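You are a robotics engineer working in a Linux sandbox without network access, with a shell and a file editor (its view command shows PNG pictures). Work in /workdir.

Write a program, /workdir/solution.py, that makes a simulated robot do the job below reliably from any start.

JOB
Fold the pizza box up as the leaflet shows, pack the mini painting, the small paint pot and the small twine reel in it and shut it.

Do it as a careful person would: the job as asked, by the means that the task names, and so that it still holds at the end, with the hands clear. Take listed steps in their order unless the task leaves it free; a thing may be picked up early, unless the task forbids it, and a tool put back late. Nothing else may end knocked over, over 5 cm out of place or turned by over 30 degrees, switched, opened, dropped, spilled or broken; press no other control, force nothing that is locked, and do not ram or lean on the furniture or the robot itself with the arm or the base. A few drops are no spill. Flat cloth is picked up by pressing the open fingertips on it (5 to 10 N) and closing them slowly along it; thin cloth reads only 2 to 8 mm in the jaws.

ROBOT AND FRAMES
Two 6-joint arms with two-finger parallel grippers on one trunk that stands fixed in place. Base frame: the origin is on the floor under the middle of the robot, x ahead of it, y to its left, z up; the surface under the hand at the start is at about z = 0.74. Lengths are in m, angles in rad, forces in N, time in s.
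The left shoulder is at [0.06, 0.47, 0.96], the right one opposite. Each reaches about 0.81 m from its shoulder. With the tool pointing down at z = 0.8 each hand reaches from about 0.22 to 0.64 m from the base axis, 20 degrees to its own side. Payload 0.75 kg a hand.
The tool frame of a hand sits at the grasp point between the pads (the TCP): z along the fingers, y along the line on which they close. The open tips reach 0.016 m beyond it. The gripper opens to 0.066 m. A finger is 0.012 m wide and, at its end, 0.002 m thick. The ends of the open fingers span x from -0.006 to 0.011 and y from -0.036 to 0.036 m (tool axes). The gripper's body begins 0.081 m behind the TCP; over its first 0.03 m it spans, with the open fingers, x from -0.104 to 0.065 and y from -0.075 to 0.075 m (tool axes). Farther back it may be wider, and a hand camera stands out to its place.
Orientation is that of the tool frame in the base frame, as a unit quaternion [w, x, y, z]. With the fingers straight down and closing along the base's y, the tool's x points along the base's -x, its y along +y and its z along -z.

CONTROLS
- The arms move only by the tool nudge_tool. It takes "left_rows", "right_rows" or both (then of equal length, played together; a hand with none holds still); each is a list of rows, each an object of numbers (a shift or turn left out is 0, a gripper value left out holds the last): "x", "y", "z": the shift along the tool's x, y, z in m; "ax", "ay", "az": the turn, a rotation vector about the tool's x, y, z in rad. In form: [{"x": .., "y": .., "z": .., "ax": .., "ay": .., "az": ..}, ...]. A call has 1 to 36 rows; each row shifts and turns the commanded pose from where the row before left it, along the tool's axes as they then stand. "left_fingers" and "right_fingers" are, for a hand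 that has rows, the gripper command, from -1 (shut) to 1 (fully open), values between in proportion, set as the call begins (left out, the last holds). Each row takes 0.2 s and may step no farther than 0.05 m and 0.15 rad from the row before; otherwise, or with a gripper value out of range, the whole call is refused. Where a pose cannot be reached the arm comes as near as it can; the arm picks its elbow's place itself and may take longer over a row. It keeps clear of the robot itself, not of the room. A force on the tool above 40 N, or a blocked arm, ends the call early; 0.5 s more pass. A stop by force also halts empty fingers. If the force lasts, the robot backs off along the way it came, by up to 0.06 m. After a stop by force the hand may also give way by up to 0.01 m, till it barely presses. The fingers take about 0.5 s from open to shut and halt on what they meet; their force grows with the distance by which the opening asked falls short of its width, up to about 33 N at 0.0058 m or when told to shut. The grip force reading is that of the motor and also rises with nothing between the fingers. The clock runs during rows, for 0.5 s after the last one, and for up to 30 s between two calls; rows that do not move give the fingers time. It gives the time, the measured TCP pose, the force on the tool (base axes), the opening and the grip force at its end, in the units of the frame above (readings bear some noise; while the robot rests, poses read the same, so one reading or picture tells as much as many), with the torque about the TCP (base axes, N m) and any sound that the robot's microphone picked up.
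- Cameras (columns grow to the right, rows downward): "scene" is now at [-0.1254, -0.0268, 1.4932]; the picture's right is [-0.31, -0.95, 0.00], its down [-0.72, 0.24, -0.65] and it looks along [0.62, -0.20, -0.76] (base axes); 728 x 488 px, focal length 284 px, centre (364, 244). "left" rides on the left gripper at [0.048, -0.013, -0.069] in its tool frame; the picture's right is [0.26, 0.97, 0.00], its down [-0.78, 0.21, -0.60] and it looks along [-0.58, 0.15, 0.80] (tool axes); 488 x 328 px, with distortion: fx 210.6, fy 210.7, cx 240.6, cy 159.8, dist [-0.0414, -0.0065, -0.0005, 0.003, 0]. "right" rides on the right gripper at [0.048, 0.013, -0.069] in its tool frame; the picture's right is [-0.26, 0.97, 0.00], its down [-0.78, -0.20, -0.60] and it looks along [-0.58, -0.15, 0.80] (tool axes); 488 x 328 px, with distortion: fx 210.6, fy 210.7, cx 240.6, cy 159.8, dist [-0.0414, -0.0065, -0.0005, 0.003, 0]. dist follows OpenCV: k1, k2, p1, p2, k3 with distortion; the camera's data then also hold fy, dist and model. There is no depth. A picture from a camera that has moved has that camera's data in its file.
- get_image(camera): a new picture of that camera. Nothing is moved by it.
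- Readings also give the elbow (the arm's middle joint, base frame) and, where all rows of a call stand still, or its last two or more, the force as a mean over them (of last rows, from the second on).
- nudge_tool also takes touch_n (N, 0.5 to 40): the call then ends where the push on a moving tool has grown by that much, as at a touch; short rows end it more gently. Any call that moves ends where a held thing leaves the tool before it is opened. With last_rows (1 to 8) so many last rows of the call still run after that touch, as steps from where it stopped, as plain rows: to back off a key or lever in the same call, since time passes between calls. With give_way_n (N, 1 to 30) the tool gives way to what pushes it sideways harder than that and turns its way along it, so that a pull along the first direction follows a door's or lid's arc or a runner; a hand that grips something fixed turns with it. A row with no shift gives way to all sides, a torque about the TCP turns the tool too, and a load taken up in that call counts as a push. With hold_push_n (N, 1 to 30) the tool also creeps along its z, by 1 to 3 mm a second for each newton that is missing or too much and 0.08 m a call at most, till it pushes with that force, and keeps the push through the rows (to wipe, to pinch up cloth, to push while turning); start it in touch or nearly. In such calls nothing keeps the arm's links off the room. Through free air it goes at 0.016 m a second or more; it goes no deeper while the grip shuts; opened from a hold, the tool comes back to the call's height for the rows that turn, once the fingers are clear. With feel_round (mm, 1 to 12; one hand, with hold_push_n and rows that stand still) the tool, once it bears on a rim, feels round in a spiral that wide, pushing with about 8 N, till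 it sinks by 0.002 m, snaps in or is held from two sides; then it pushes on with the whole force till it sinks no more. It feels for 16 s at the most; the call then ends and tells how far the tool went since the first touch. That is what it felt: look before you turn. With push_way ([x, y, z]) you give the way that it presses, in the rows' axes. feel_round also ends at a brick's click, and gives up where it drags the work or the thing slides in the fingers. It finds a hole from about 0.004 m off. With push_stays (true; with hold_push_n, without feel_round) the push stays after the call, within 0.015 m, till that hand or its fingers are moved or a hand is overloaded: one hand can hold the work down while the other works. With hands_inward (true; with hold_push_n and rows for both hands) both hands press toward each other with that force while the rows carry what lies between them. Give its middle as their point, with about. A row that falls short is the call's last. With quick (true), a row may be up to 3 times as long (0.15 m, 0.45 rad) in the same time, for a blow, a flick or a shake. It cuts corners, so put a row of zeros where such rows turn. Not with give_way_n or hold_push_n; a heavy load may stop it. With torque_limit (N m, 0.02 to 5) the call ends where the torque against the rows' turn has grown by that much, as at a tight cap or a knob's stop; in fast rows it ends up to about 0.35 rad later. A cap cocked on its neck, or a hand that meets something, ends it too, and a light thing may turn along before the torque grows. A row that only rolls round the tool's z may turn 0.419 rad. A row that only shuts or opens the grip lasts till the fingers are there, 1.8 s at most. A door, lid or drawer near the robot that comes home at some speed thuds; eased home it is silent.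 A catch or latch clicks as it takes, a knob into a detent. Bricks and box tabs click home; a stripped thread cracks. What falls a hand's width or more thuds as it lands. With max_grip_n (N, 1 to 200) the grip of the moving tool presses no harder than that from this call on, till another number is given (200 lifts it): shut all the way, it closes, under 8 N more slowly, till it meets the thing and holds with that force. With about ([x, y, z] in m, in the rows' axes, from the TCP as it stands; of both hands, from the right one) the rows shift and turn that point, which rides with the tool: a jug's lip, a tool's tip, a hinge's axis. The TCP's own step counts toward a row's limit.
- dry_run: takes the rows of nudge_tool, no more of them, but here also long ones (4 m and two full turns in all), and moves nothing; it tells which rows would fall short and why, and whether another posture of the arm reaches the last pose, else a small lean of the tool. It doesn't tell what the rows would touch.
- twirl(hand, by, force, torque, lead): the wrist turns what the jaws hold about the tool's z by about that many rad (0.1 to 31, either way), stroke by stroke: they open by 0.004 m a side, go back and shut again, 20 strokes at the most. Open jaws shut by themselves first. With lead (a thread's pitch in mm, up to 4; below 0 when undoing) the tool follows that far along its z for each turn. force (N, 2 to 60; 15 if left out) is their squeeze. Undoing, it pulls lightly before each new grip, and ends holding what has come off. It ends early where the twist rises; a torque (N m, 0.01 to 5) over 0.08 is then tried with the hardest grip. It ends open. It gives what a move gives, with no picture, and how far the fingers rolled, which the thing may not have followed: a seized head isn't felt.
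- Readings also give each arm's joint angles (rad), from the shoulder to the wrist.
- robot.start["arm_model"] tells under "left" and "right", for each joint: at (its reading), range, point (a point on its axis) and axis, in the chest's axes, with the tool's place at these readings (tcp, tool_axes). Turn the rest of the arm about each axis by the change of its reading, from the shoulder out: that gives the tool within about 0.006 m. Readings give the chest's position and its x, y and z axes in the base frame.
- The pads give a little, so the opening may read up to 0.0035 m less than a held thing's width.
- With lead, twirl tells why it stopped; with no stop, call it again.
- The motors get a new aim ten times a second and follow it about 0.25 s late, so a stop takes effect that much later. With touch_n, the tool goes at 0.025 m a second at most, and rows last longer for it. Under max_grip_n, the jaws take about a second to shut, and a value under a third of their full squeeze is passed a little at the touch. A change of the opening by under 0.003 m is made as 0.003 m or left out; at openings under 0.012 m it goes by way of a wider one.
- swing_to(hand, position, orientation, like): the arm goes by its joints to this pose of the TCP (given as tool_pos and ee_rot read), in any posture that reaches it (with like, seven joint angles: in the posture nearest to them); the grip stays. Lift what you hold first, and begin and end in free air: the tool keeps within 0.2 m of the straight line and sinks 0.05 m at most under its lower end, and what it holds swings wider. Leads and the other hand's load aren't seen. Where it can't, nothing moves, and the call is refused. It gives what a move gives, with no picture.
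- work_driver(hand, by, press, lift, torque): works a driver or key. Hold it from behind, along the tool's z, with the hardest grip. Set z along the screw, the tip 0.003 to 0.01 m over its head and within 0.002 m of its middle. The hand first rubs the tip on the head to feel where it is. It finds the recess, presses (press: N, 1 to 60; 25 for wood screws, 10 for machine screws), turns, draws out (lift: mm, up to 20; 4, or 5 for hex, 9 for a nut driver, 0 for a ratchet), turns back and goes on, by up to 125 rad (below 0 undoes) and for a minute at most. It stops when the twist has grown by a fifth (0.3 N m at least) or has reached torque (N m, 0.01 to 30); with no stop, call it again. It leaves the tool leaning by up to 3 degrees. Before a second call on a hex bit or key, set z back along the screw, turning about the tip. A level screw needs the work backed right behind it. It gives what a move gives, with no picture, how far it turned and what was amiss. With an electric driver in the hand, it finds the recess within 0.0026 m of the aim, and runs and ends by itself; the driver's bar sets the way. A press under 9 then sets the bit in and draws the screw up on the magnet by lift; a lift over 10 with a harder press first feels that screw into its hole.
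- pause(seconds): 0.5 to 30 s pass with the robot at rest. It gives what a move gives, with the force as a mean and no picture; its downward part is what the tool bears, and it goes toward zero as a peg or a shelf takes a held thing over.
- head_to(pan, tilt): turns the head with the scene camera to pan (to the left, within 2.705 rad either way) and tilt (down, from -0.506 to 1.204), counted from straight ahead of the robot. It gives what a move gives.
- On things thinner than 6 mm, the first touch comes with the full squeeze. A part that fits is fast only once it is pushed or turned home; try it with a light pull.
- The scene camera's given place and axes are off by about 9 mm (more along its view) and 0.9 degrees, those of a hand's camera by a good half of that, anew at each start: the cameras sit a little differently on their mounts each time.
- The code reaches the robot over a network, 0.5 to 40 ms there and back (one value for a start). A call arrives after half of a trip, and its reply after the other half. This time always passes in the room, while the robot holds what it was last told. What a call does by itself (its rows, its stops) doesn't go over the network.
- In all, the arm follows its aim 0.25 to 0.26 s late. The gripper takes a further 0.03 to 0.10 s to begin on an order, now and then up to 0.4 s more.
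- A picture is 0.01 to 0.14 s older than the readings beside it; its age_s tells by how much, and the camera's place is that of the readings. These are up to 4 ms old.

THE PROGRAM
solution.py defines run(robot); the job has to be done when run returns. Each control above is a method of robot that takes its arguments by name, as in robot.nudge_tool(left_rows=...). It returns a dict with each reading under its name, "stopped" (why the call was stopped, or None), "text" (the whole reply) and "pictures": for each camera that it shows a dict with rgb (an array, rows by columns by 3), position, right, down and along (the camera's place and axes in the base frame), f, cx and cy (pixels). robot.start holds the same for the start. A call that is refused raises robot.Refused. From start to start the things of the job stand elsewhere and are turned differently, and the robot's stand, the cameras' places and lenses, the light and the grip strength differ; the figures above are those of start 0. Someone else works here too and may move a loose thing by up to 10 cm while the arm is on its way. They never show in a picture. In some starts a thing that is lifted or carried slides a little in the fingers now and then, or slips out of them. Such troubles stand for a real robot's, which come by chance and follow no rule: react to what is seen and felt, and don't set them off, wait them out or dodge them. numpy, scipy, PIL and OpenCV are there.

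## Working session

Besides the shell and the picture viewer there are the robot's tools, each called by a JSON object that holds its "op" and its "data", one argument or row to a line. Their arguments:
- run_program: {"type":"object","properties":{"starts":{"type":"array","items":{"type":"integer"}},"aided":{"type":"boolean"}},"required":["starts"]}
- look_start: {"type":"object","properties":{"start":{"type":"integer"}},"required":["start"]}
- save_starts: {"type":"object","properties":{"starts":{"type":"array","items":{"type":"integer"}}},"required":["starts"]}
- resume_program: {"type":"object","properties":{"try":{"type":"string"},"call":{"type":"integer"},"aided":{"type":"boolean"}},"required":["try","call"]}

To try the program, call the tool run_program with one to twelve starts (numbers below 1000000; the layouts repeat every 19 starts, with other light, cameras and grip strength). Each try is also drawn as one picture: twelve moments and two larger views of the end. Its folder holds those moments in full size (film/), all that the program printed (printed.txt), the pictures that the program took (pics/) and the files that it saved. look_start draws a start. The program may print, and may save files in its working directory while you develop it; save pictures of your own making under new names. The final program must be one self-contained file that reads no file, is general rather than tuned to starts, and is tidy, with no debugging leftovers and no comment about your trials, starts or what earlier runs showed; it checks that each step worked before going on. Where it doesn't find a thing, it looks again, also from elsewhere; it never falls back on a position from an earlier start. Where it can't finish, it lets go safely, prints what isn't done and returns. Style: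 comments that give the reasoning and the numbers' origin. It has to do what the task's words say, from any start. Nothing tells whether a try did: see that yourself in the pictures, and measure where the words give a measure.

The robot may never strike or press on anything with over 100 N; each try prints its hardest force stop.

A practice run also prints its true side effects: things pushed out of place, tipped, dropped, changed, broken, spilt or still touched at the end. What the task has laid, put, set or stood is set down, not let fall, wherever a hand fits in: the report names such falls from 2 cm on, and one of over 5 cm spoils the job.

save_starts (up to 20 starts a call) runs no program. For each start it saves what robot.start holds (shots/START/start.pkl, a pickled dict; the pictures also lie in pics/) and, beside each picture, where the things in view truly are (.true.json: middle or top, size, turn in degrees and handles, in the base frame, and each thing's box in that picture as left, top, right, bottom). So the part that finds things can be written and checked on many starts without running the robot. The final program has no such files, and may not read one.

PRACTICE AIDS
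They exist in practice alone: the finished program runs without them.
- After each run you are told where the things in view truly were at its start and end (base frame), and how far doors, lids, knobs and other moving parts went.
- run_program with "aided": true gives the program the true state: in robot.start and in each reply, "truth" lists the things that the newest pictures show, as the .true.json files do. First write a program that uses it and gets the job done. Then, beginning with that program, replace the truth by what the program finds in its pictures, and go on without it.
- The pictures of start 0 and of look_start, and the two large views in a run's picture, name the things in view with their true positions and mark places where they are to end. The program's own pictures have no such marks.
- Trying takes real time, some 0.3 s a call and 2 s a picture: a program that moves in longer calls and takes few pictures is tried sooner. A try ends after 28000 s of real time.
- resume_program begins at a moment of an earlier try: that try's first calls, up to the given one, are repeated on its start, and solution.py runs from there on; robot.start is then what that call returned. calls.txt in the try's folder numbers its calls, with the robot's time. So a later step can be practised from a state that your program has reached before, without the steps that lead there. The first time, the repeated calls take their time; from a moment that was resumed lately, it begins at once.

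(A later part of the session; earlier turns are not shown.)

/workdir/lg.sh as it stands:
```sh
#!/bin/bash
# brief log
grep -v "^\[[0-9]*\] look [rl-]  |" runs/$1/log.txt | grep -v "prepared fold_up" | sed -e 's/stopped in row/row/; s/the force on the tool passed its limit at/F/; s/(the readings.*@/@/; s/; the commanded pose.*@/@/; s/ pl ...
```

```bash
cd /workdir; ./lg.sh 108_start1 190 | tail -n +16 | head -30; for s in 0 1 5 6 9 11; do echo "== $s"; grep -c . runs/101_start$s/log.txt; grep CHECK runs/101_start$s/log.txt | awk '{printf "%s:%d ",$2,$4-p; p=$4}'; echo; done
```

```text
 [884] insist:1229 l [-22. 85. 70.] [18. 86. 72.] miss [-2. -2. -1.] w40 F [ 9. -6. -6.] g0 | L=65.4 P=105.9 box [-0. -3. -1.] z0
 [886] shut_lid:1840 r [ -2. -50. 63.] [ -2. -103. 36.] miss [-2. -3. -1.] w60 F [-1. -6. 4.] g0 | B=88.2 L=75.2 P=112.6 box [-1. -3. -0.] z0
 [888] insist:1229 l [-25. 81. 55.] [14. 82. 56.] miss [-5. -5. -2.] w40 F [-2. 4. 2.] g0 | fBE=89.3 nBE=89.3 B=86.2 L=80.1 P=114.4 box [-1. -3. -1.] z0
 [890] shut_lid:1845 r [ -3. -50. 58.] [ -3. -106. 35.] miss [-3. -5. -1.] w60 F [-3. -7. 15.] g1 | B=87.7 L=81.9 box [-1. -4. -1.] z0
 [892] shut_lid:1847 l [-36. 85. 50.] [28. 85. 53.] miss [-4. -2. -6.] w64 F [2. 3. 2.] g0 | B=86.6 L=85.0 P=112.2 box [-2. -4. -0.] z0
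 [894] shut_lid:1847 l [-21. 83. 50.] [ 0. 82. 51.] miss [-10. -5. -7.] w21 F [1. 4. 4.] g2 | box [ 7. -8. -4.] z0
 [896] shut_lid:1847 l [-36. 85. 50.] [27. 86. 52.] miss [-4. -2. -7.] w64 F [-2. 4. 0.] g0 | box [-1. -4. -0.] z0
 [898] shut_lid:1847 l [-28. 84. 50.] [12. 84. 51.] miss [-8. -3. -7.] w40 F [-3. 7. 3.] g2 | box [ 3. -5. -2.] z0
 [900] insist:1229 r [ 1. -52. 56.] [ 1. -108. 34.] miss [ 1. -7. -3.] w60 F [ 0. -7. 13.] g0 | box [ 3. -6. -2.] z0
 [902] shut_lid:1849 l [-20. 125. 98.] [ 19. 126. 100.] miss [-1. 0. 0.] w40 F [ 0. 0. -6.] g0 | L=89.6 P=89.1 box [-2. -4. -2.] z0
 [904] insist:1229 r [ -5. -50. 49.] [ -5. -108. 32.] miss [-5. -5. -3.] w60 F [-5. -6. 9.] g1 | fBE=90.1 B=87.8 L=93.7 P=86.1 box [-2. -4. -2.] z0
 [906] shut_lid:1851 l [-21. 73. 59.] [19. 74. 60.] miss [-1. 0. 1.] w40 F [ 1. -1. 2.] g0 | box [-2. -4. -2.] z0
 [908] shut_lid:1852 l [-22. 75. 45.] [17. 75. 47.] miss [-2. 2. -1.] w39 F [ 3. -2. 7.] g0 | box [-2. -4. -2.] z0
[914] look - fBE=94(+4) B=92(+4) L=95 P=88 | at [340. -25. -9.] share 0.84
CHECKPOINT lid call 914 t=1344 real 64 cpu 11
[915] end fS=90 nS=90 nFE=90 fBE=90 nBE=90 F=90 T=80 I=99 B=88 L=94 fW=88 nW=88 P=86 [338. -26. -10.]
== 0
257
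cal:36 fs:82 ns:104 e1:36 e2:35 e3:24 e4:35 rf:75 roll:44 fw:137 nw:122 flap:60 back:47 pack:154 
== 1
233
cal:36 fs:105 ns:100 e1:36 e2:24 e3:35 e4:35 rf:55 roll:42 fw:88 nw:91 flap:59 back:49 pack:86 
== 5
240
cal:36 fs:102 ns:185 e1:35 e2:35 e3:35 e4:36 rf:76 roll:42 fw:88 nw:176 flap:69 back:37 pack:71 lid:43 
== 6
175
cal:37 fs:79 ns:87 e1:36 e2:24 e3:24 e4:35 rf:55 roll:70 fw:90 nw:93 flap:63 back:47 pack:71 
== 9
242
cal:38 fs:98 ns:85 e1:26 e2:35 e3:35 e4:35 rf:101 roll:71 fw:90 nw:89 flap:53 back:47 pack:72 
== 11
206
cal:36 fs:125 ns:70 e1:36 e2:24 e3:35 e4:35 rf:154 roll:42 fw:122 nw:88 flap:66 back:58 
```

```bash
cd /workdir; ls; wc -l src/*.py core.py; cat solution.py; cat harness.py
```

```text
__pycache__
bl.py
bl2.py
core.py
dev.py
ed.py
harness.py
lg.sh
mk.py
mont.py
old
ops.py
ov.py
pics
ra.py
rig.py
rl.py
runs
shots
solution.py
src
start0
t1.py
t10.py
t11.py
t12.py
t13.py
t14.py
t15.py
t16.py
t17.py
t2.py
t3.py
t4.py
t5.py
t6.py
t7.py
t8.py
t9.py
tg.py
tk.py
tmp
tr.py
why.py
   239 src/a_base.py
   266 src/b_arm.py
   399 src/c_box.py
    86 src/d_room.py
   397 src/e_job.py
   471 src/f_fold.py
   277 src/g_pack.py
  2135 core.py
  4270 total
import sys; sys.path.insert(0,'/workdir')
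from harness import *
def sabotaged(j):
    ins=j.insist; n=[0]
    def insist(arm,poses):
        r=ins(arm,poses); n[0]+=1
        if n[0]==1: raise Stopped("test")
        return r
    j.insist=insist
    try: j.shut_lid()
    finally: del j.insist
def run(robot):
    on('both','shut_lid',cam='scene')
    go(robot,steps=[('pack',None),('lid',sabotaged)])
"""dev helpers: call counting, checkpoints, truth printing"""
import signal, time, pickle, os, sys, numpy as np, cv2, traceback
import core
from core import *
np.set_printoptions(precision=1,suppress=True,linewidth=200)
def _late(*a): raise SystemExit('WATCHDOG')
signal.signal(signal.SIGALRM,_late); T0=time.time(); LIMIT=[5000]
def pet():
    if time.time()-T0>LIMIT[0]: _late()
    signal.alarm(240)
class Spy:
    def __init__(s,robot,n=0):
        pet(); s.r=robot; s.n=n; s.start=robot.start; s.Refused=robot.Refused
        s.truth={t['name']:t for t in robot.start.get('truth',[])}; s.fresh={}; s.pics=[]; s.raw={}; s.last=robot.start; s.npic=0
    def __getattr__(s,k):
        def f(**kw):
            s.n+=1; pet()
            r=getattr(s.r,k)(**kw)
            if k!='get_image': s.last=r
            else:
                s.npic+=1
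                s.fresh={t['name']:t for t in r.get('truth',[])}; s.truth.update(s.fresh); s.raw[kw['camera']]=r['pictures'][kw['camera']]
            if r['stopped']: print('   [%d] STOPPED'%s.n,r['stopped'][:150],'@',caller())
            for l in r['text'].split('\n'):
                if any(w in l.lower() for w in ('sound','click','thud','hear','short','slip')): print('   [%d]'%s.n,l[:150],'@',caller())
            return r
        return f
def caller():
    fs=[f for f in traceback.extract_stack() if f.filename.endswith('core.py') and f.name not in ('play','move','follow','push','grip')]
    return ' '.join('%s:%d'%(f.name,f.lineno) for f in fs[-3:])
def save(job,name):
    r=job.robot; job.robot=None
    pickle.dump((r.n,{k:[t.place for t in v] if k=='things' else v for k,v in job.__dict__.items() if k!='look'}),open(f'ck_{name}.pkl','wb')); job.robot=r
    print('CHECKPOINT',name,'call',r.n,'t=%.0f real %.0f cpu %.0f'%(r.last['time'],time.time()-T0,time.process_time()))
def load(robot,path,cls=None):
    n,d=pickle.load(open('/workdir/runs/'+path+'.pkl','rb'))
    j=(cls or Dev).__new__(cls or Dev); j.__dict__.update(pinned=None,carrying=False,doubts=[],things=things_to_pack()); pl=d.pop('things',None); j.__dict__.update(d); [setattr(t,'place',p) for t,p in zip(j.things,pl or [])]; j.robot=Spy(robot,n)
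    return j
TN={'left side':'far side','right side':'near side','left front ear':'far front ear','right front ear':'near front ear','left back ear':'far back ear','right back ear':'near back ear','front wall':'front','wall top':'top','inner wall':'inner','back wall':'back','lid':'lid','left lid wing':'far wing','right lid wing':'near wing','lid flap':'flap'}
SH={'far side':'fS','near side':'nS','far front ear':'fFE','near front ear':'nFE','far back ear':'fBE','near back ear':'nBE','front':'F','top':'T','inner':'I','back':'B','lid':'L','far wing':'fW','near wing':'nW','flap':'P'}
def true_angles(job):
    T=job.robot.truth
    return {v:T['pizza box '+k]['now'] for k,v in TN.items() if 'pizza box '+k in T}
def true_place(job):
    b=job.robot.truth.get('pizza box')
    return np.array([*b['centre'][:2],wrap(np.radians(b['yaw']+180))]) if b else None
def keep_pic(job,cam,tag):
    p=job.robot.raw[cam]; im=p['rgb'][...,::-1].copy()
    if cam=='scene':
        c=Camera.of(p).project(np.array([job.box.place[0],job.box.place[1]-0.05,0.79])); k=p['f']*0.4
        M=np.array([[k/244,0,c[0]-k],[0,k/244,c[1]-k*328/488]])
        im=cv2.warpAffine(im,M,(488,328),flags=cv2.INTER_CUBIC|cv2.WARP_INVERSE_MAP)
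    else: im=im[::-1,::-1].copy()
    cv2.putText(im,'%d %s'%(job.robot.n,tag),(4,16),0,0.55,(0,0,255),2)
    job.robot.pics.append(im); P=job.robot.pics[-16:]; w=4 if len(P)>6 else 3
    P=P+[im*0]*(-len(P)%w)
    cv2.imwrite('sheet.png',np.vstack([np.hstack(P[i:i+w]) for i in range(0,len(P),w)]))
def snap(job,cam='scene',tag=''):
    job.robot.get_image(camera=cam); keep_pic(job,cam,tag)
    print('[%d]'%job.robot.n,tag,' '.join('%s=%.0f'%(SH[k],v) for k,v in true_angles(job).items() if abs(v)>1),true_place(job)*[1000,1000,57.3] if true_place(job) is not None else '')
_track=core.track
JOB=[None]
def logged_track(box,above,camera,guesses,arm=None,near=None):
    j=JOB[0]; t=time.process_time(); out=_track(box,above,camera,guesses,arm,near); b,play,share=out
    if j is None: return out
    ta,tp=true_angles(j),true_place(j)
    worked={n for g in guesses for n in g}
    s=' '.join('%s=%.0f'%(SH[k],b[k])+('(%+.0f)'%(b[k]-ta[k]) if k in ta and abs(b[k]-ta[k])>2.5 else '')+('!!' if k in ta and abs(b[k]-ta[k])>8 else '') for k in SH if k in worked or abs(b[k]-box[k])>4 or abs(b[k]-ta.get(k,b[k]))>4)
    e=''
    if tp is not None:
        d=(b.place-tp)*[1000,1000,57.3]
        if getattr(j,'gauge',None) is None: j.gauge=d
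        e='err %s'%(d-j.gauge)
    print('[%d] look %s %s | at %s %s play %.0f share %.2f %.1fs'%(j.robot.n,arm.name[0] if arm else '-',s,np.round(b.place*[1000,1000,57.3]),e,np.abs(play).max()*1e3,share,time.process_time()-t))
    import copy
    pickle.dump(dict(box=(box.place,box.angles),above=j.robot.raw['scene'],err=j.scene_error,guesses=guesses,arm=arm,near=(j.robot.raw[arm.name],near.joints,near.width) if arm else None,truth=(tp,ta),gauge=getattr(j,'gauge',None),out=(b.place,b.angles,play,share)),open('look_%04d.pkl'%j.robot.n,'wb'))
    if guesses or share<0.6: keep_pic(j,arm.name if arm else 'scene',' '.join(SH[k] for k in worked))
    return out
core.track=logged_track
Base=getattr(core,'Job',Folder)
TRACE=[None]
class Dev(Base):
    def play(self,arm,*a,**k):
        try: return super().play(arm,*a,**k)
        finally:
            c=caller()
            if TRACE[0] and TRACE[0](arm,c): trace(self,arm,c.split()[-1])
    def swing(self,arm,p,R):
        if arm.lost: print('   resync',arm.name[0],np.round((arm.pose()[0]-arm.forward(arm.goal)[0])*1e3))
        return super().swing(arm,p,R)
    def look(self,*a,**k):
        JOB[0]=self; return super().look(*a,**k)
    def shift(self,arm,handle,place):
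        print('[%d] shift'%self.robot.n,arm.name[0],'press' if handle.force.any() else 'clamp',handle.at,'from',np.round(self.box.place*[1000,1000,57.3]),'to',np.round(place*[1000,1000,57.3]))
        return super().shift(arm,handle,place)
    def prepare(self,works,drift=np.zeros(3)):
        t=time.process_time(); k=super().prepare(works,drift); here=self.box.place[None]
        print('[%d] prepared %s: %d rooms'%(self.robot.n,sys._getframe(1).f_code.co_name,k),np.array([self.room_for(w,here)[0] for w in works])*1e3,'box %.1f'%(self.room_for_box(here,drift)[0]*1e3),'%.1fs'%(time.process_time()-t))
        return k
def rep(j,a,tag=''):
    L=j.robot.last; t=[j.where(a,finger(s,a.width)) for s in (1,-1)]
    print(f'[{j.robot.n}]',tag,'tips',t[0],t[1],'w %.1f'%(a.width*1e3),'F',j.box.R.T@np.array(L[a.name+'_contact_force']),'grip',L[a.name+'_grip_force'])
STEPS=[('cal',lambda j:j.survey()),
 ('fs',lambda j:j.fold_up('far side',80)),('ns',lambda j:j.fold_up('near side',79)),
 ('e1',lambda j:j.fold_ear('near','back')),('e2',lambda j:j.fold_ear('far','back')),('e3',lambda j:j.fold_ear('far','front')),('e4',lambda j:j.fold_ear('near','front')),
 ('rf',lambda j:j.raise_front()),('roll',lambda j:j.roll_front()),
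 ('fw',lambda j:j.fold_up('far wing',85)),('nw',lambda j:j.fold_up('near wing',85)),('flap',lambda j:j.fold_up('flap',44,125)),
 ('back',lambda j:j.raise_back()),('pack',lambda j:j.pack()),('lid',lambda j:j.shut_lid())]
def quiet():
    global OUT
    OUT=sys.stdout; sys.stdout=open('log.txt','w',buffering=1)
def go(robot,ck=None,last=None,steps=None):
    quiet()
    steps=steps or STEPS; names=[n for n,_ in steps]
    if robot.start['time']>1 and not ck: ck=find_ck(robot); print('from',ck)
    if ck: j=load(robot,ck); first=names.index(ck.split('ck_')[1])+1
    else: j=Dev(Spy(robot)); first=0
    JOB[0]=j
    try:
        for n,f in steps[first:names.index(last)+1 if last else None]:
            f(j); save(j,n)
    except (Stuck,Stopped,robot.Refused) as e:
        print('FAILED in',n,repr(e),traceback.format_exc()[-500:] if not isinstance(e,Stuck) else '')
    if j.box is not None: snap(j,'scene','end')
    print(''.join(open('log.txt').readlines()[-2:]),file=OUT)
    return j
def full(robot,last=None):
    """as core.run, with checkpoints"""
    quiet(); names=[n for n,_ in STEPS]
    if robot.start['time']>1: ck=find_ck(robot); print('from',ck); j=load(robot,ck); first=names.index(ck.split('ck_')[1])+1
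    else: j=Dev(Spy(robot)); first=0
    JOB[0]=j
    def wrap_(n,f):
        def g(): f(); save(j,n)
        return n,g
    st=[wrap_(n,f) for n,(_,f) in zip(names,j.steps())][first:names.index(last)+1 if last else None]
    undone=j.work(st); print('UNDONE',undone)
    if j.box is not None: snap(j,'scene','end')
    print(''.join(open('log.txt').readlines()[-2:]),file=OUT)
def angle_now(j,name,arm=None):
    for c in ([arm.name] if arm else [])+['scene']:
        j.robot.get_image(camera=c)
        k=[a for a,b in TN.items() if b==name][0]
        if 'pizza box '+k in j.robot.fresh: return j.robot.fresh['pizza box '+k]['now']
    return np.nan
def verbose_pinch(name):
    st=Pinch.step
    def step(p,tilt,width,opening,grip,down,*a,**k):
        try: st(p,tilt,width,opening,grip,down,*a,**k)
        finally:
            j=p.bench; L=j.robot.last; t=[j.where(p.arm,finger(s*p.side,p.arm.width)) for s in (1,-1)]
            an=angle_now(j,name or p.name,p.arm); b=j.robot.fresh.get('pizza box')
            print('  [%d] t%.1f op %s g%d in %s out %s w %.1f F %s sq %.0f | %.0f'%(j.robot.n,tilt,opening and round(opening),grip,t[0],t[1],p.width,np.round(j.box.R.T@np.array(L['right_contact_force'])),p.arm.squeeze,an),b['centre'][:2] if b else '')
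    Pinch.step=step

def trace(j,a,tag):
    L=j.robot.last; t=[j.where(a,finger(s,a.width)) for s in (1,-1)]; n=j.robot.n
    gp,gR=a.forward(a.goal); miss=(a.pose()[0]-gp)@j.box.R/MM
    old=true_angles(j)
    for c in CAMS:
        c=a.name if c=='hand' else c
        j.robot.get_image(camera=c); keep_pic(j,c,tag)
    tp=true_place(j); d=np.r_[(tp[:2]-j.box.place[:2])@j.box.R[:2,:2]*1e3,np.degrees(tp[2]-j.box.place[2])]+(j.gauge*0 if getattr(j,'gauge',None) is not None else 0)
    print(f'  [{n}]',tag,a.name[0],np.round(t[0]),np.round(t[1]),'miss',np.round(miss),'w%.0f'%(a.width*1e3),'F',np.round(j.box.R.T@np.array(L[a.name+'_contact_force'])),'g%.0f'%L[a.name+'_grip_force'],'|',' '.join('%s=%.1f'%(SH[k],v) for k,v in true_angles(j).items() if abs(v-old.get(k,0))>0.7),'box',np.round(d),'z%.0f'%((j.robot.truth['pizza box']['centre'][2]-0.741)*1e3))
CAMS=['scene']
def find_ck(robot):
    import glob,re
    for f in sorted(glob.glob('/workdir/runs/*/log.txt'),reverse=True):
        for m in re.finditer(r'CHECKPOINT (\w+) call (\d+) t=(\d+)',open(f).read()):
            if abs(int(m[3])-robot.start['time'])<2.5:
                p=f.split('/')[-2]+'/ck_'+m[1]
                a=pickle.load(open('/workdir/runs/'+p+'.pkl','rb'))[1]['arms']['right']
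                if np.abs(a.forward(a.joints)[0]-robot.start['right_tool_pos']).max()<0.003: return p
    raise SystemExit('no checkpoint')

def limited(n,f):
    def g(j):
        k=[0]; look=j.look
        def l(arm=None,guesses=()):
            look(arm,guesses); k[0]+=bool(guesses)
            if k[0]>=n: raise Stuck('enough')
        j.look=l
        try: f(j)
        finally: del j.look
    return g
def on(arm,*names,cam='scene'):
    CAMS[:]=[cam]
    TRACE[0]=lambda a,c: arm in(a.name,'both') and any(n in c for n in names) and not any(n in c for n in('prepare','approach','travel','leave','withdraw','hold_down'))
S=dict(STEPS)

_find=Thing.find
def logged_find(t,shot,camera,near,reach):
    ok=_find(t,shot,camera,near,reach); j=JOB[0]
    if j is None: return ok
    T=j.robot.fresh.get(t.name); e=''
    if ok and T: e='err %s'%(np.round((t.place[:2]-T['centre'][:2])*1e3))+(' turn %.0f'%np.degrees(wrap(2*(t.place[2]-np.radians(T['yaw']+90)))/2) if not t.radius else '')+(' tilt %s'%T['tilt'] if T.get('tilt') else '')
    if not ok or shot.name!='scene' or (T and np.abs(t.place[:2]-T['centre'][:2]).max()>0.006): print('[%d] find'%j.robot.n,t.name.split()[-1],shot.name,np.round(t.place*[1e3,1e3,57.3]) if ok else 'NONE %s'%(T and T['centre']),e)
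    if shot.name!='scene' or not ok:
        keep_pic(j,shot.name,t.name.split()[-1]); pickle.dump((j.robot.raw[shot.name],camera,near,reach,t.name,T),open('find_%04d.pkl'%j.robot.n,'wb'))
    return ok
Thing.find=logged_find
_plan=Job.plan_holds
def logged_plan(j,t):
    R,pose=_plan(j,t); f=lambda R:'turn %.0f lean %.0f'%(np.degrees(np.arctan2(-R[0,1],R[1,1])),np.degrees(np.arccos(-R[2,2])))
    print('[%d] plan'%j.robot.n,t.name,'take',f(R),'put',f(pose.R)); return R,pose
Job.plan_holds=logged_plan
_let=Job.let_go
def logged_let(j,t):
    print('[%d] let go'%j.robot.n,t.name,'fallen',t.fallen,'w %.1f'%(j.left.width*1e3),'at',j.where(j.left,GRIP),'F',j.robot.last['left_contact_force']); _let(j,t)
Job.let_go=logged_let
```

```bash
cd /workdir; cat src/f_fold.py
```

```text
# ---------------------------------------------------------------- folding

# The creases spring back: bent to an angle they come to rest at about 0.55 of it, less 5 degrees.
# So each has to be bent nearly double to stay upright.

FLAT = 4        # degrees below which a panel's edge is as good as on the table


class Pinch:
    """Folds a panel up with one hand: one fingertip pins the card inside the crease, the other takes the edge.

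    The hand tilts about the inner fingertip. Lengths are in mm, angles in degrees."""

    # Where to take each panel: a point of its crease, the way to its edge, and its width.
    PANELS = {"far side": ((91.6, 0, 3), U, 48), "near side": ((-91.6, 0, 3), -U, 48),
              "far wing": ((87, -250, 3), U, 40), "near wing": ((-87, -250, 3), -U, 40),
              "flap": ((0, -327.4, 3), -V, 40.2)}

    def __init__(self, bench, name, side):
        self.bench, self.arm, self.name, self.side = bench, bench.right, name, side
        self.crease, self.out, self.length = self.PANELS[name]
        self.anchor = self.inside(18)
        self.tilt, self.eased = 0.0, 0.0

    def inside(self, by):
        return self.crease - self.out * (by + 2)        # the fingertip is 2 mm thick

    def pose(self, tilt, width, force=(0, 0, 0), anchor=None):
        R = tool_axes(self.out * sind(tilt) - UP * cosd(tilt), -self.side * (self.out * cosd(tilt) + UP * sind(tilt)))
        return Pose(self.anchor if anchor is None else anchor, R, finger(self.side, (width + 4) * MM), force, width * MM)

    def extremes(self):
        near, far = self.inside(13), self.inside(self.length + 2)
        return [self.pose(0, 66, anchor=near), self.pose(-4, 66, anchor=near), self.pose(25, 50, anchor=near),
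                self.pose(50, 50, anchor=near), self.pose(50, 15, anchor=near), self.pose(36, 20, anchor=far)]

    @property
    def width(self):
        return self.arm.width / MM

    def land(self, inside, tilt, width, force):
        self.anchor, self.tilt, self.eased = self.inside(inside), tilt, 0.0
        pose = self.pose(tilt, width)
        self.bench.follow(self.arm, [pose.at_height(70), pose.at_height(9)], pose.width, max_grip_n=200)
        self.bench.push(self.arm, [pose.but(force=-UP * f) for f in np.linspace(3, 0.7 * force, 3)], most=26)
        self.settle()

    def settle(self):
        """Takes the spot that the inner fingertip has come to as its own."""
        self.anchor = self.bench.landed(self.arm, self.pose(self.tilt, self.width), 4).at

    def step(self, tilt, width, opening, grip, down, inward=0.0, rate=5.0, rows=1, most=31):
        """Tilts on, `rate` degrees a row, while the inner fingertip stays pressed on its spot.

        width is what the jaws are expected to come to, opening what they are told."""
        # A call ends at a force reading of 40 N, so press less while it is over 31.
        excess = self.arm.force - 31
        self.eased = max(0.0, self.eased + (excess if excess > 0 else excess / 2))
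        force = -UP * max(8, down - self.eased) - self.out * inward
        rows = max(rows, int(abs(tilt - self.tilt) / rate) + 1)
        widths = np.linspace(self.width if abs(width - self.width) <= 5 else width, width, rows + 1)[1:]
        poses = [self.pose(t, w, force) for t, w in zip(np.linspace(self.tilt, tilt, rows + 1)[1:], widths)]
        self.tilt = tilt
        self.bench.push(self.arm, poses, None if opening is None else opening * MM, most, max_grip_n=grip)

    def catch(self, angle, inside, down):
        """Lands astride the panel and closes lightly on its edge."""
        reach = self.length * cosd(angle)
        inside = min(inside, 63 - reach)
        width, tilt = inside + reach, -1.0
        self.land(inside, -3.6 if angle < FLAT else tilt, min(66, width + 4.5), down)
        if angle < FLAT:
            # Both fingertips bear now, one on the card and one on the table: ease the outer one
            # off the table, or it would stick there.
            inner, outer = (self.bench.where(self.arm, finger(s * self.side, self.arm.width)) for s in (1, -1))
            tilt = np.degrees((outer[2] - inner[2]) / self.width) + 0.45
            self.step(tilt, self.width, None, 200, down, rows=2)
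        self.step(tilt, width, width - 8, 9, down, 2, rows=3)
        self.settle()

    def loosen(self, angle, inside, grip):
        """From flat the edge comes along only by friction on the pad's very tip.

        That takes a squeeze of some 20 N, which the inner finger holds only if it presses with all it may."""
        self.catch(angle, inside, 26)
        self.step(self.tilt + 0.3, self.width, None, 9, 33, 3, rows=2, most=42)
        self.step(self.tilt, self.width - 1, self.width - 8, grip, 33, 0.3 * grip, rows=2, most=42)
        for tilt, down in ((5, 33), (11, 33), (17, 30), (23, 27)):
            self.step(tilt, self.width - 0.4, None, grip, down, 0.3 * grip, rate=2.0, most=42)

    def lift(self, angle):
        """With the edge some way up the pad a light squeeze will do; more would push the card through."""
        self.catch(angle, 18, 24)
        inside = np.clip(self.width - self.length * cosd(angle), 0, 20)
        for tilt in (16, 32, 48):
            drop = min(inside * sind(tilt) + self.length * sind(angle), self.length)
            width = inside * cosd(tilt) + np.sqrt(self.length ** 2 - drop ** 2) - 2
            self.step(tilt, width, width - 8, 9, 24, 3, rate=2.5)

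    def close_on(self, angle, most_tilt, upto):
        """With the panel's edge well up the outer pad, closing the jaws bends it on."""
        inside = min(self.length + 2, 60 - self.length * cosd(angle))
        self.land(inside, 0, 66, 17)
        last = None
        angles = np.arange(angle + 8, upto + 0.1)
        for a in angles:
            tilt = np.clip(a - (78 if angle < 60 else 88), 0, most_tilt)
            # The opening at which the pad touches the edge, or its tip the panel's face.
            width = ((self.length * cosd(a) + inside) * cosd(tilt) + (self.length * sind(a) - 1.5) * sind(tilt)
                     + 1.5 * sind(a - tilt))
            if a - tilt > 85:
                width = max(width, (inside * sind(a) + 1.5 * (1 + cosd(a))) / sind(a - tilt))
            if last is None or tilt - last[0] >= 16 or last[1] - width >= 8 or a == angles[-1]:
                last = (tilt, width)
                self.step(tilt, max(width, self.width - 9), max(0, width - 1), 12, 17, 2)

    def fold(self, angle, upto):
        self.close_on(angle, 50, upto)

    def flatten(self, angle, tilt):
        """With the inner finger beyond the panel's reach, the outer one lays it down; the less tilt, the flatter."""
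        self.close_on(angle, 36, 150)
        for t in np.linspace(36, tilt, int((36 - tilt) / 11) + 2):
            self.step(t, 20, 20, 200, 24, 3)

    def leave(self):
        """Lets the panel spring back slowly, so that it does not fling the box, and lifts the hand."""
        tilt, width = self.tilt, self.width
        n = int((66 - width) / 8) + 1
        for k in range(n + 1):
            now = width + (66 - width) * k / n
            with contextlib.suppress(Stopped):
                self.step(tilt * (1 - k / n), now, now if k else None, 12, 12)
        self.bench.withdraw(self.arm, OPEN)


def toward(angle):
    """The direction in the box's (v, z) plane at an angle from v."""
    return np.array([0, cosd(angle), sind(angle)])


def on_roll(front, rolled, out):
    """The point `out` mm from the roll on the inner wall's outside, the roll's two creases sharing `rolled`."""
    return (np.array([0, 96.4, 1.5]) + 48.2 * toward(front) + 6 * toward(front + rolled / 2)
            + out * toward(front + rolled) + 1.5 * toward(front + rolled - 90))


def on_lid(back, lid, out, off=0.0):
    """The point `out` mm from the lid's crease and `off` mm from the card's middle toward its outside."""
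    return (np.array([0, -96.5, 1.5]) + 48 * toward(180 - back) + out * toward(180 - back - lid)
            + off * toward(270 - back - lid))


def pitched(axis):
    """A tool that closes in the box's (v, z) plane, its body lying toward(axis) from its tips."""
    return tool_axes(-toward(axis), toward(axis - 90))


DOUBLE_WALL = 0.013     # the jaws read 8 mm on the rolled front wall


class Folder(Bench):
    """The leaflet's steps. Each is tried, looked at, and tried again where it fell short."""

    def fold_up(self, name, least, upto=141):
        """Steps 2 and 6: a side wall, wing or flap, till it rests at `least` degrees or more."""
        pinches = [Pinch(self, name, side) for side in (1, -1)]
        flattest = 24 if name.endswith("side") else 32
        holds = itertools.cycle(((18, 19), (18, 16), (12, 21), (18, 23), (12, 14)))
        for _ in range(24):
            if self.box[name] >= least:
                return
            pinch = pinches[self.prepare([[(self.right, p.extremes())] for p in pinches], -0.015 * pinches[0].out)]
            angle = self.box[name]
            with contextlib.suppress(Stopped):
                if angle < FLAT:
                    pinch.loosen(angle, *next(holds))
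                elif angle < 21:
                    pinch.lift(angle)
                elif angle < 62:
                    pinch.fold(angle, upto)
                else:
                    pinch.flatten(angle, flattest)
            pinch.leave()
            ears = [name.split()[0] + end + " ear" for end in (" front", " back") if name.endswith("side")]
            # A side wall that is laid right down presses its ears against the bottom and bends them outward.
            self.look(self.right, [{name: a, **dict.fromkeys(ears, b)} for a in range(0, 118, 3)
                                   for b in ((0, -10, -20) if a > 65 and ears else (0,))])
            if angle >= 62:
                flattest = max(5, flattest - 10)
            elif angle >= 21:
                upto = min(141, upto + 8)
        raise Stuck("the %s does not stay up" % name)

    def fold_ear(self, side, end):
        """Step 3: one finger sweeps the ear round, then the jaws squeeze it against the side wall.

        The left hand pins the front of the blank, or the box would just turn."""
        name, arm = "%s %s ear" % (side, end), self.right
        s, e = 1 if side == "far" else -1, 1 if end == "front" else -1
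        lean = 20 * (e > 0)     # the front ears are at the end of the arm's reach

        def pose(inward, beyond, z, width, out=0, yaw=0.0, force=0):
            """The outer fingertip, counted from the ear's crease; it pushes square to the ear."""
            at = (s * (91.7 - inward), e * (92.9 + beyond + (46 - z) * 0.7 * np.tan(np.radians(lean))), z)
            closing = rot_z(np.radians(s * e * yaw * (lean + 4))) @ U * e
            return Pose(at, leaning(s * out, -e * lean, closing), finger(s * e, width * MM),
                        force * unit([-s * beyond, -e * inward, 0]), width * MM)

        # Pushed near its top, the ear tips the side wall over and digs its lower corner into the card.
        # So the finger leans outward and turns with the ear, to touch it with its tip alone.
        behind = [pose(-50, 10, 14, 66), pose(-36, 30, 13, 66, 4, 0.5), pose(-14, 45, 12, 66, 10, 1)]
        sweep = [pose(-14, 45, 12, 40, 10, 1, 1), pose(10, 48, 12, 40, 10, 1, 4), pose(26, 38, 14, 40, 10, 0.7, 5),
                 pose(30, 22, 18, 40, 5, 0.2, 6), pose(24, 4, 20, 40, force=6)]
        # Nearly shut, the jaws come out past the ear's face, so that the inner finger gets behind it.
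        round_it = [([pose(16, 4, 20, 26)], 0.017),
                    ([pose(14, 4, 20, 12), pose(12, 20, 20, 12), pose(0, 21, 20, 12)], 0.017),
                    ([pose(-32, 21, 20, 56)], 0.022), ([pose(-32, 0, 20, 56), pose(-28, -30, 20, 56)], 0.01)]
        pins = [Pose((0, 185, 3), leaning(-10, lean, (-0.35, 1, 0)), width=0.0) for lean in (28, 38)]
        extremes = [behind[0], behind[2], sweep[2], round_it[2][0][0], round_it[3][0][1]]
        for _ in range(5):
            pin = pins[self.prepare([[(self.left, [pin]), (arm, extremes)] for pin in pins])]
            with contextlib.suppress(Stopped):
                self.hold_down(self.left, pin, 21)
                self.follow(arm, behind, OPEN, 0.01)
                self.push(arm, blended(sweep, 0.007) + sweep[-1:], 0.04)
                for poses, step in round_it:
                    self.follow(arm, poses, poses[0].width, step)
                self.grip(arm, 0.014 * (end == "front"), max_grip_n=10)
                self.grip(arm, 0.056, max_grip_n=200)
                self.follow(arm, [pose(-30, 22, 20, 56)])
            self.withdraw(arm, 0.056)
            self.withdraw(self.left)
            self.look(arm, [{name: a} for a in range(-45, 130, 4)])
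            if self.box[name] > 72:
                return
        raise Stuck("the %s does not stay in" % name)

    def look_at_front(self):
        self.look(self.left, [{"front": front, "top": rolled * 0.55, "inner": rolled * 0.45}
                              for front in range(0, 96, 6) for rolled in (0, 10, 20, 32, 46, 62, 80, 100, 125, 175)
                              if rolled <= 2 * front + 10])

    def pin_floor(self):
        return Pose((0, -65, 3), leaning(0, -30, U), width=0.0)

    def raise_front(self):
        """Step 4, while the right hand pins the bottom: the left pries the edge up, then lifts from under it."""
        arm, tip = self.left, finger(1, OPEN)
        steep, flat = leaning(-10, 15, V), leaning(-10, 30, V)
        pry = [Pose((0, v, 0.6), steep, tip, (0, along, down)) for v, along, down in
               ((206, 0, -6), (202, 0, -9), (198.3, -3, -9), (198.3, -7, -9), (198.3, -11, -8), (198.3, -11, -4),
                (198.3, -11, 0))]
        pry_up = [Pose(on_roll(a, 0.7 * a, 47.7) + 0.8 * UP, steep, tip, 2.5 * toward(a + 90) - 11 * toward(1.3 * a))
                  for a in (2, 6, 11, 17, 23)]
        under = [Pose((0, v, z), flat, tip) for v, z in ((212, 2), (203, 1), (192, 1.5))]
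        lift = [Pose(on_roll(a, rolled, 40), flat, tip)
                for a, rolled in ((10, 15), (30, 22), (50, 24), (70, 24), (86, 24))]
        for _ in range(8):
            if self.box["front"] > 28:
                return
            self.prepare([[(self.right, [self.pin_floor()]), (arm, [pry[0], under[0], lift[-1]])]])
            gap = on_roll(self.box["front"], self.box["top"] + self.box["inner"], 47)[2]
            with contextlib.suppress(Stopped):
                self.hold_down(self.right, self.pin_floor(), 20)
                if gap < 7:
                    self.follow(arm, [pry[0].but((0, 208, 4))], OPEN)
                    self.push(arm, pry)
                    self.push(arm, pry_up)
                    self.follow(arm, [pry[0].but((0, v, z)) for v, z in ((196, 35), (204, 25), (212, 10))], step=0.015)
                else:
                    self.follow(arm, [under[0].hover(), under[0].at_height(10)], OPEN)
                self.follow(arm, under, step=0.007)
                self.follow(arm, lift, step=0.008)
                self.follow(arm, lift[3:1:-1] + [under[0].but((0, v, z)) for v, z in ((170, 70), (185, 80), (185, 110))])
            self.withdraw(arm)
            self.withdraw(self.right)
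            self.look_at_front()
        raise Stuck("the front wall does not come up")

    def roll_front(self):
        """Step 5: one finger leads the inner wall over and down, and the jaws close it on the front wall."""
        arm = self.left

        def leading(front, rolled, out, lean, width, off=0):
            return Pose(on_roll(front, rolled, out) + off * toward(front + rolled - 90), leaning(-5, lean, V),
                        finger(-1, width * MM), width=width * MM)

        def closing(v, z, lean, width, down):
            return Pose((0, v, z), leaning(-5, lean, V), finger(1, max(width, 9) * MM), (0, 0, -down), width * MM)

        # The roll presses the ears down and so draws the side walls upright, but only while the front
        # wall does not bear on them: the outer finger lets that lean back by 5 degrees at first.
        # The inner finger stays on the inner wall's face till that is 60 degrees down, or its edge would
        # jam on the pad; then it takes the edge itself, for the tabs drag on the bottom.
        over = [closing(*step) for step in ((104, 43, 19, 50, 3), (104, 38, 16, 45, 5), (103.5, 36, 10, 41, 7),
                                            (103, 33, 5, 36, 8), (101.5, 27, 0, 32, 8), (100, 19, 0, 28, 8),
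                                            (99.5, 12, 0, 28, 7))]
        for _ in range(7):
            front, rolled = self.box["front"], min(self.box["top"] + self.box["inner"], 115)
            if rolled < 45:
                start = leading(front, rolled + 5, 42, 40, 56, off=15)
                up = [leading(max(a, front), max(b, rolled), 42, lean, 56) for a, b, lean in
                      ((55, 22, 40), (72, 28, 35), (86, 35, 30), (86, 60, 22))]
            else:       # once it has been bent, the inner wall no longer drags the front wall up
                start = leading(front, rolled, 36, np.clip(195 - front - rolled, 15, 48), 60, off=15)
                up = [leading(a, rolled, 36, np.clip(195 - a - rolled, 15, 48), 48) for a in np.linspace(front, 83, 4)]
            self.prepare([[(self.right, [self.pin_floor()]),
                           (arm, [start.at_height(start.at[2] + 30), start, over[0], over[4], closing(99, 5, 0, 9, 0)])]])
            with contextlib.suppress(Stopped):
                self.hold_down(self.right, self.pin_floor(), 20)
                self.follow(arm, [start], start.width)
                self.follow(arm, up, up[0].width, 0.008)
                for each in over[0 if rolled < 70 else 2:]:
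                    self.push(arm, [each] * 2, each.width, max_grip_n=200)
                for gap in (27, 23, 23):
                    for each in (closing(99, 4.5, 0, gap, 8), closing(99, 5, 0, 19, 0), closing(99, 6, 0, 0, -1)):
                        self.push(arm, [each] * (2 if each.width else 4), each.width)
                    if not DOUBLE_WALL < arm.width < 0.024:
                        break
                if arm.width < DOUBLE_WALL:
                    self.click_home()
            self.let_go_of_front()
            if self.heard.count("click") >= 2:
                self.box = self.box.bent({"front": 90, "top": 81, "inner": 98, "far side": 89, "near side": 89,
                                          "far front ear": 90, "near front ear": 90})
                return
            self.look_at_front()
        raise Stuck("the inner wall does not click home")

    def click_home(self):
        """The tabs go into their slots when the pads, squeezing the double wall, are pushed down along it."""
        arm = self.left
        for u, grip in ((0, 20), (0, 17), (0, 24), (25, 24), (-25, 24), (0, 30)):
            astride = Pose((u, 93.5, 24), leaning(-5, 0, V), width=0.016)
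            self.follow(arm, [astride, astride], astride.width, 0.006)
            self.grip(arm, 0.0, max_grip_n=grip)
            self.grip(arm, 0.0)
            for force, rows in ((16, 3), (30, 3), (8, 2)):
                self.push(arm, [astride.but(astride.at - 12 * UP, -UP * force)] * rows, most=36)
            if self.heard.count("click") >= 2:
                return

    def let_go_of_front(self):
        if self.left.width < DOUBLE_WALL:
            self.withdraw(self.left, 0.03)
        else:       # the inner wall will spring back: make room for it
            with contextlib.suppress(Stopped):
                self.follow(self.left, [Pose((0, 76, max(20, self.where(self.left)[2])), leaning(-5, 0, V))], OPEN)
            self.withdraw(self.left, OPEN)
        self.withdraw(self.right)

    def look_at_lid(self, flaps):
        self.look(None, [{"back": back, "lid": lid, "flap": flap}
                         for back in range(0, 93, 6) for lid in range(0, min(back + 13, 97), 6)
                         for flap in ([88] if back + lid > 165 else flaps)])

    def raise_back(self):
        """Step 7, while the left hand pins the bottom: the right lifts the lid by its flap, then forks it over."""
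        arm = self.right
        pin = Pose((0, 10, 3), leaning(0, 35, V), width=0.0)

        def by_flap(back, out=20):
            flap = 180 - back - self.box["flap"]
            return Pose(on_lid(back, 0, 183 + min(4, 0.15 * back)) + out * toward(flap),
                        pitched(flap + min(12, 0.3 * back)), width=0.04)

        def fork(back, lid, out, off, axis):
            return Pose(on_lid(back, lid, out, off), pitched(axis), finger(-1, OPEN))

        over = [fork(*step) for step in ((35, 3, 165, 2, 145), (55, 7, 162, 2, 135), (70, 10, 160, 2, 120),
                                         (85, 15, 160, 2, 100), (90, 33, 160, 2, 82))]
        back_again = [fork(*step) for step in ((85, 15, 160, 2, 100), (60, 12, 160, 2, 122), (38, 10, 165, 5, 138),
                                               (38, 10, 225, 5, 138))]
        for _ in range(6):
            back, lid = self.box["back"], self.box["lid"]
            if back + lid > 35:
                return
            if back + lid < 9:
                self.prepare([[(self.left, [pin]), (arm, [by_flap(0, 70), by_flap(0), by_flap(58)])]])
                with contextlib.suppress(Stopped):
                    self.hold_down(self.left, pin, 15)
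                    self.follow(arm, [by_flap(0, 70), by_flap(0)], 0.04)
                    self.grip(arm, 0.0, max_grip_n=20)
                    self.follow(arm, [by_flap(a) for a in np.r_[np.linspace(5, 58, 11), np.linspace(53, 18, 7)]], step=0.02)
                    self.grip(arm, 0.04, max_grip_n=200)
                    self.follow(arm, [by_flap(18, 75)], step=0.02)
            else:
                under = [fork(back, lid, *step) for step in
                         ((215, -90, 110), (225, -20, 125), (205, 15, 135), (168, 12, 140))]
                self.prepare([[(self.left, [pin]), (arm, under[:2] + over[::2])]])
                with contextlib.suppress(Stopped):
                    self.hold_down(self.left, pin, 15)
                    self.follow(arm, under, OPEN, 0.02)
                    self.follow(arm, over + back_again)
            self.withdraw(arm, max(0.04, arm.width))
            self.withdraw(self.left)
            self.look_at_lid([self.box["flap"]])
        raise Stuck("the back wall does not stay up")

    def shut_lid(self):
        """Step 8. The right hand lays the lid down with one finger while its other backs the box.

        The left first stops the box from sliding forward, then wipes the flap in behind the front wall.
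        The lid has no catch: it holds because the flap springs against the inner wall."""
        right, left = self.right, self.left

        def lean(back, lid, out, off, axis, force=0):
            return Pose(on_lid(back, lid, out, off), pitched(axis), finger(1, 0.06), force * toward(90 - back - lid), 0.06)

        def press(force, *lids):
            return [lean(90, lid, 52, 2, 170 - 0.7 * lid, force) for lid in lids]

        def backing(v, axis):
            return Pose((0, v, 37), pitched(axis), finger(-1, 0.06), width=0.06)

        def wipe(v, z, tilt, inward=0, down=0):
            """The fingertips' narrow sides; tilted by 11 degrees these stand upright."""
            return Pose((0, v, z), leaning(-3, tilt, -U), np.array([0.008, 0, 0.017]), (0, -inward, -down), 0.04)

        stop = Pose((0, 115, 40), leaning(-5, 55, V), width=0.0)
        # The flap's edge passes the wall's top when the lid is at 77 degrees, and by then has to hang straight down.
        flap_in = [wipe(135, 72, 5), wipe(110, 72, 5, 1), wipe(95, 72, 10, 2), wipe(82, 73, 18, 3)]
        flap_down = [flap_in[-1], wipe(82, 60, 24, 4, 1)]
        on_top = wipe(68, 49, 22)
        for _ in range(6):
            back, lid, flap = (self.box[name] for name in ("back", "lid", "flap"))
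            if back > 82 and lid > 84:
                return
            if lid < 25:
                behind = [lean(back, lid, *step) for step in
                          ((235, 70, 150), (215, 45, 150), (130, 30, 155), (105, 15, 160))]
                over = [lean(*step) for step in ((55, 14, 90, 2, 162), (70, 20, 75, 2, 160), (85, 25, 62, 2, 150),
                                                 (90, 35, 55, 2, 142), (90, 48, 52, 2, 136))]
            else:       # a lid that has sprung open is bent already: the lower finger pushes the back wall up
                behind = [backing(-195, 150).hover(), backing(-195, 150)]
                over = [backing(-140, 150), backing(-105, 150), backing(-99, 140)]
            ready = np.clip(81 - 0.225 * flap, 65, 75)      # the flap's edge then stands 20 mm over the fingertips
            self.prepare([[(left, [stop, stop.but((0, 100, 32))]), (left, [flap_in[1], flap_down[1], on_top.hover()]),
                           (right, [behind[0], behind[-1]] + over[::2] + press(0, 90))]])
            with contextlib.suppress(Stopped):
                self.follow(left, [stop.but((0, 112, 32)), stop.but((0, 100, 32))], 0.0, 0.008)
                self.follow(right, behind, 0.06, 0.02)
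                self.follow(right, over)
                self.insist(right, press(4, *np.linspace(57, ready, 4)))
                self.follow(left, [stop.but((0, 150, 50)), stop.but((0, 170, 90))], step=0.02)
                self.box = self.box.bent({"back": 90, "lid": ready})
                self.travel(left, left.reach(*wipe(150, 90, 10).tool(self.box.place)), 0.04)
                self.follow(left, flap_in[:1], step=0.02)
                self.insist(left, blended(flap_in, 0.006))
                self.push(right, press(9, 72, 75))
                holding_in = self.insist(left, blended(flap_down, 0.005))
                # Fingertips that nothing holds back have slipped over the flap: pressing on would flatten it.
                if self.where(left, on_top.point)[1] > 68:
                    # The flap sticks to the fingertips, but slides down past them while they move sideways.
                    self.push(right, press(14, 79, 81))
                    for width in (0.064, 0.02, 0.064, 0.04):
                        self.play(left, [holding_in] * 2, width)
                    self.insist(right, press(14, 81))
                    self.follow(left, [wipe(110, 66, 20), wipe(120, 100, 15)])
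                    self.insist(right, press(9, 86, 90))
                    self.follow(left, [on_top.at_height(100), on_top.at_height(60)])
                    self.push(left, [on_top.but(force=-UP * down) for down in (4, 8, 8)])
            self.withdraw(left)
            self.withdraw(right)
            for arm in (left, right):
                self.park(arm)
            self.look_at_lid((10, 35, 60))
        raise Stuck("the lid does not stay shut")
```

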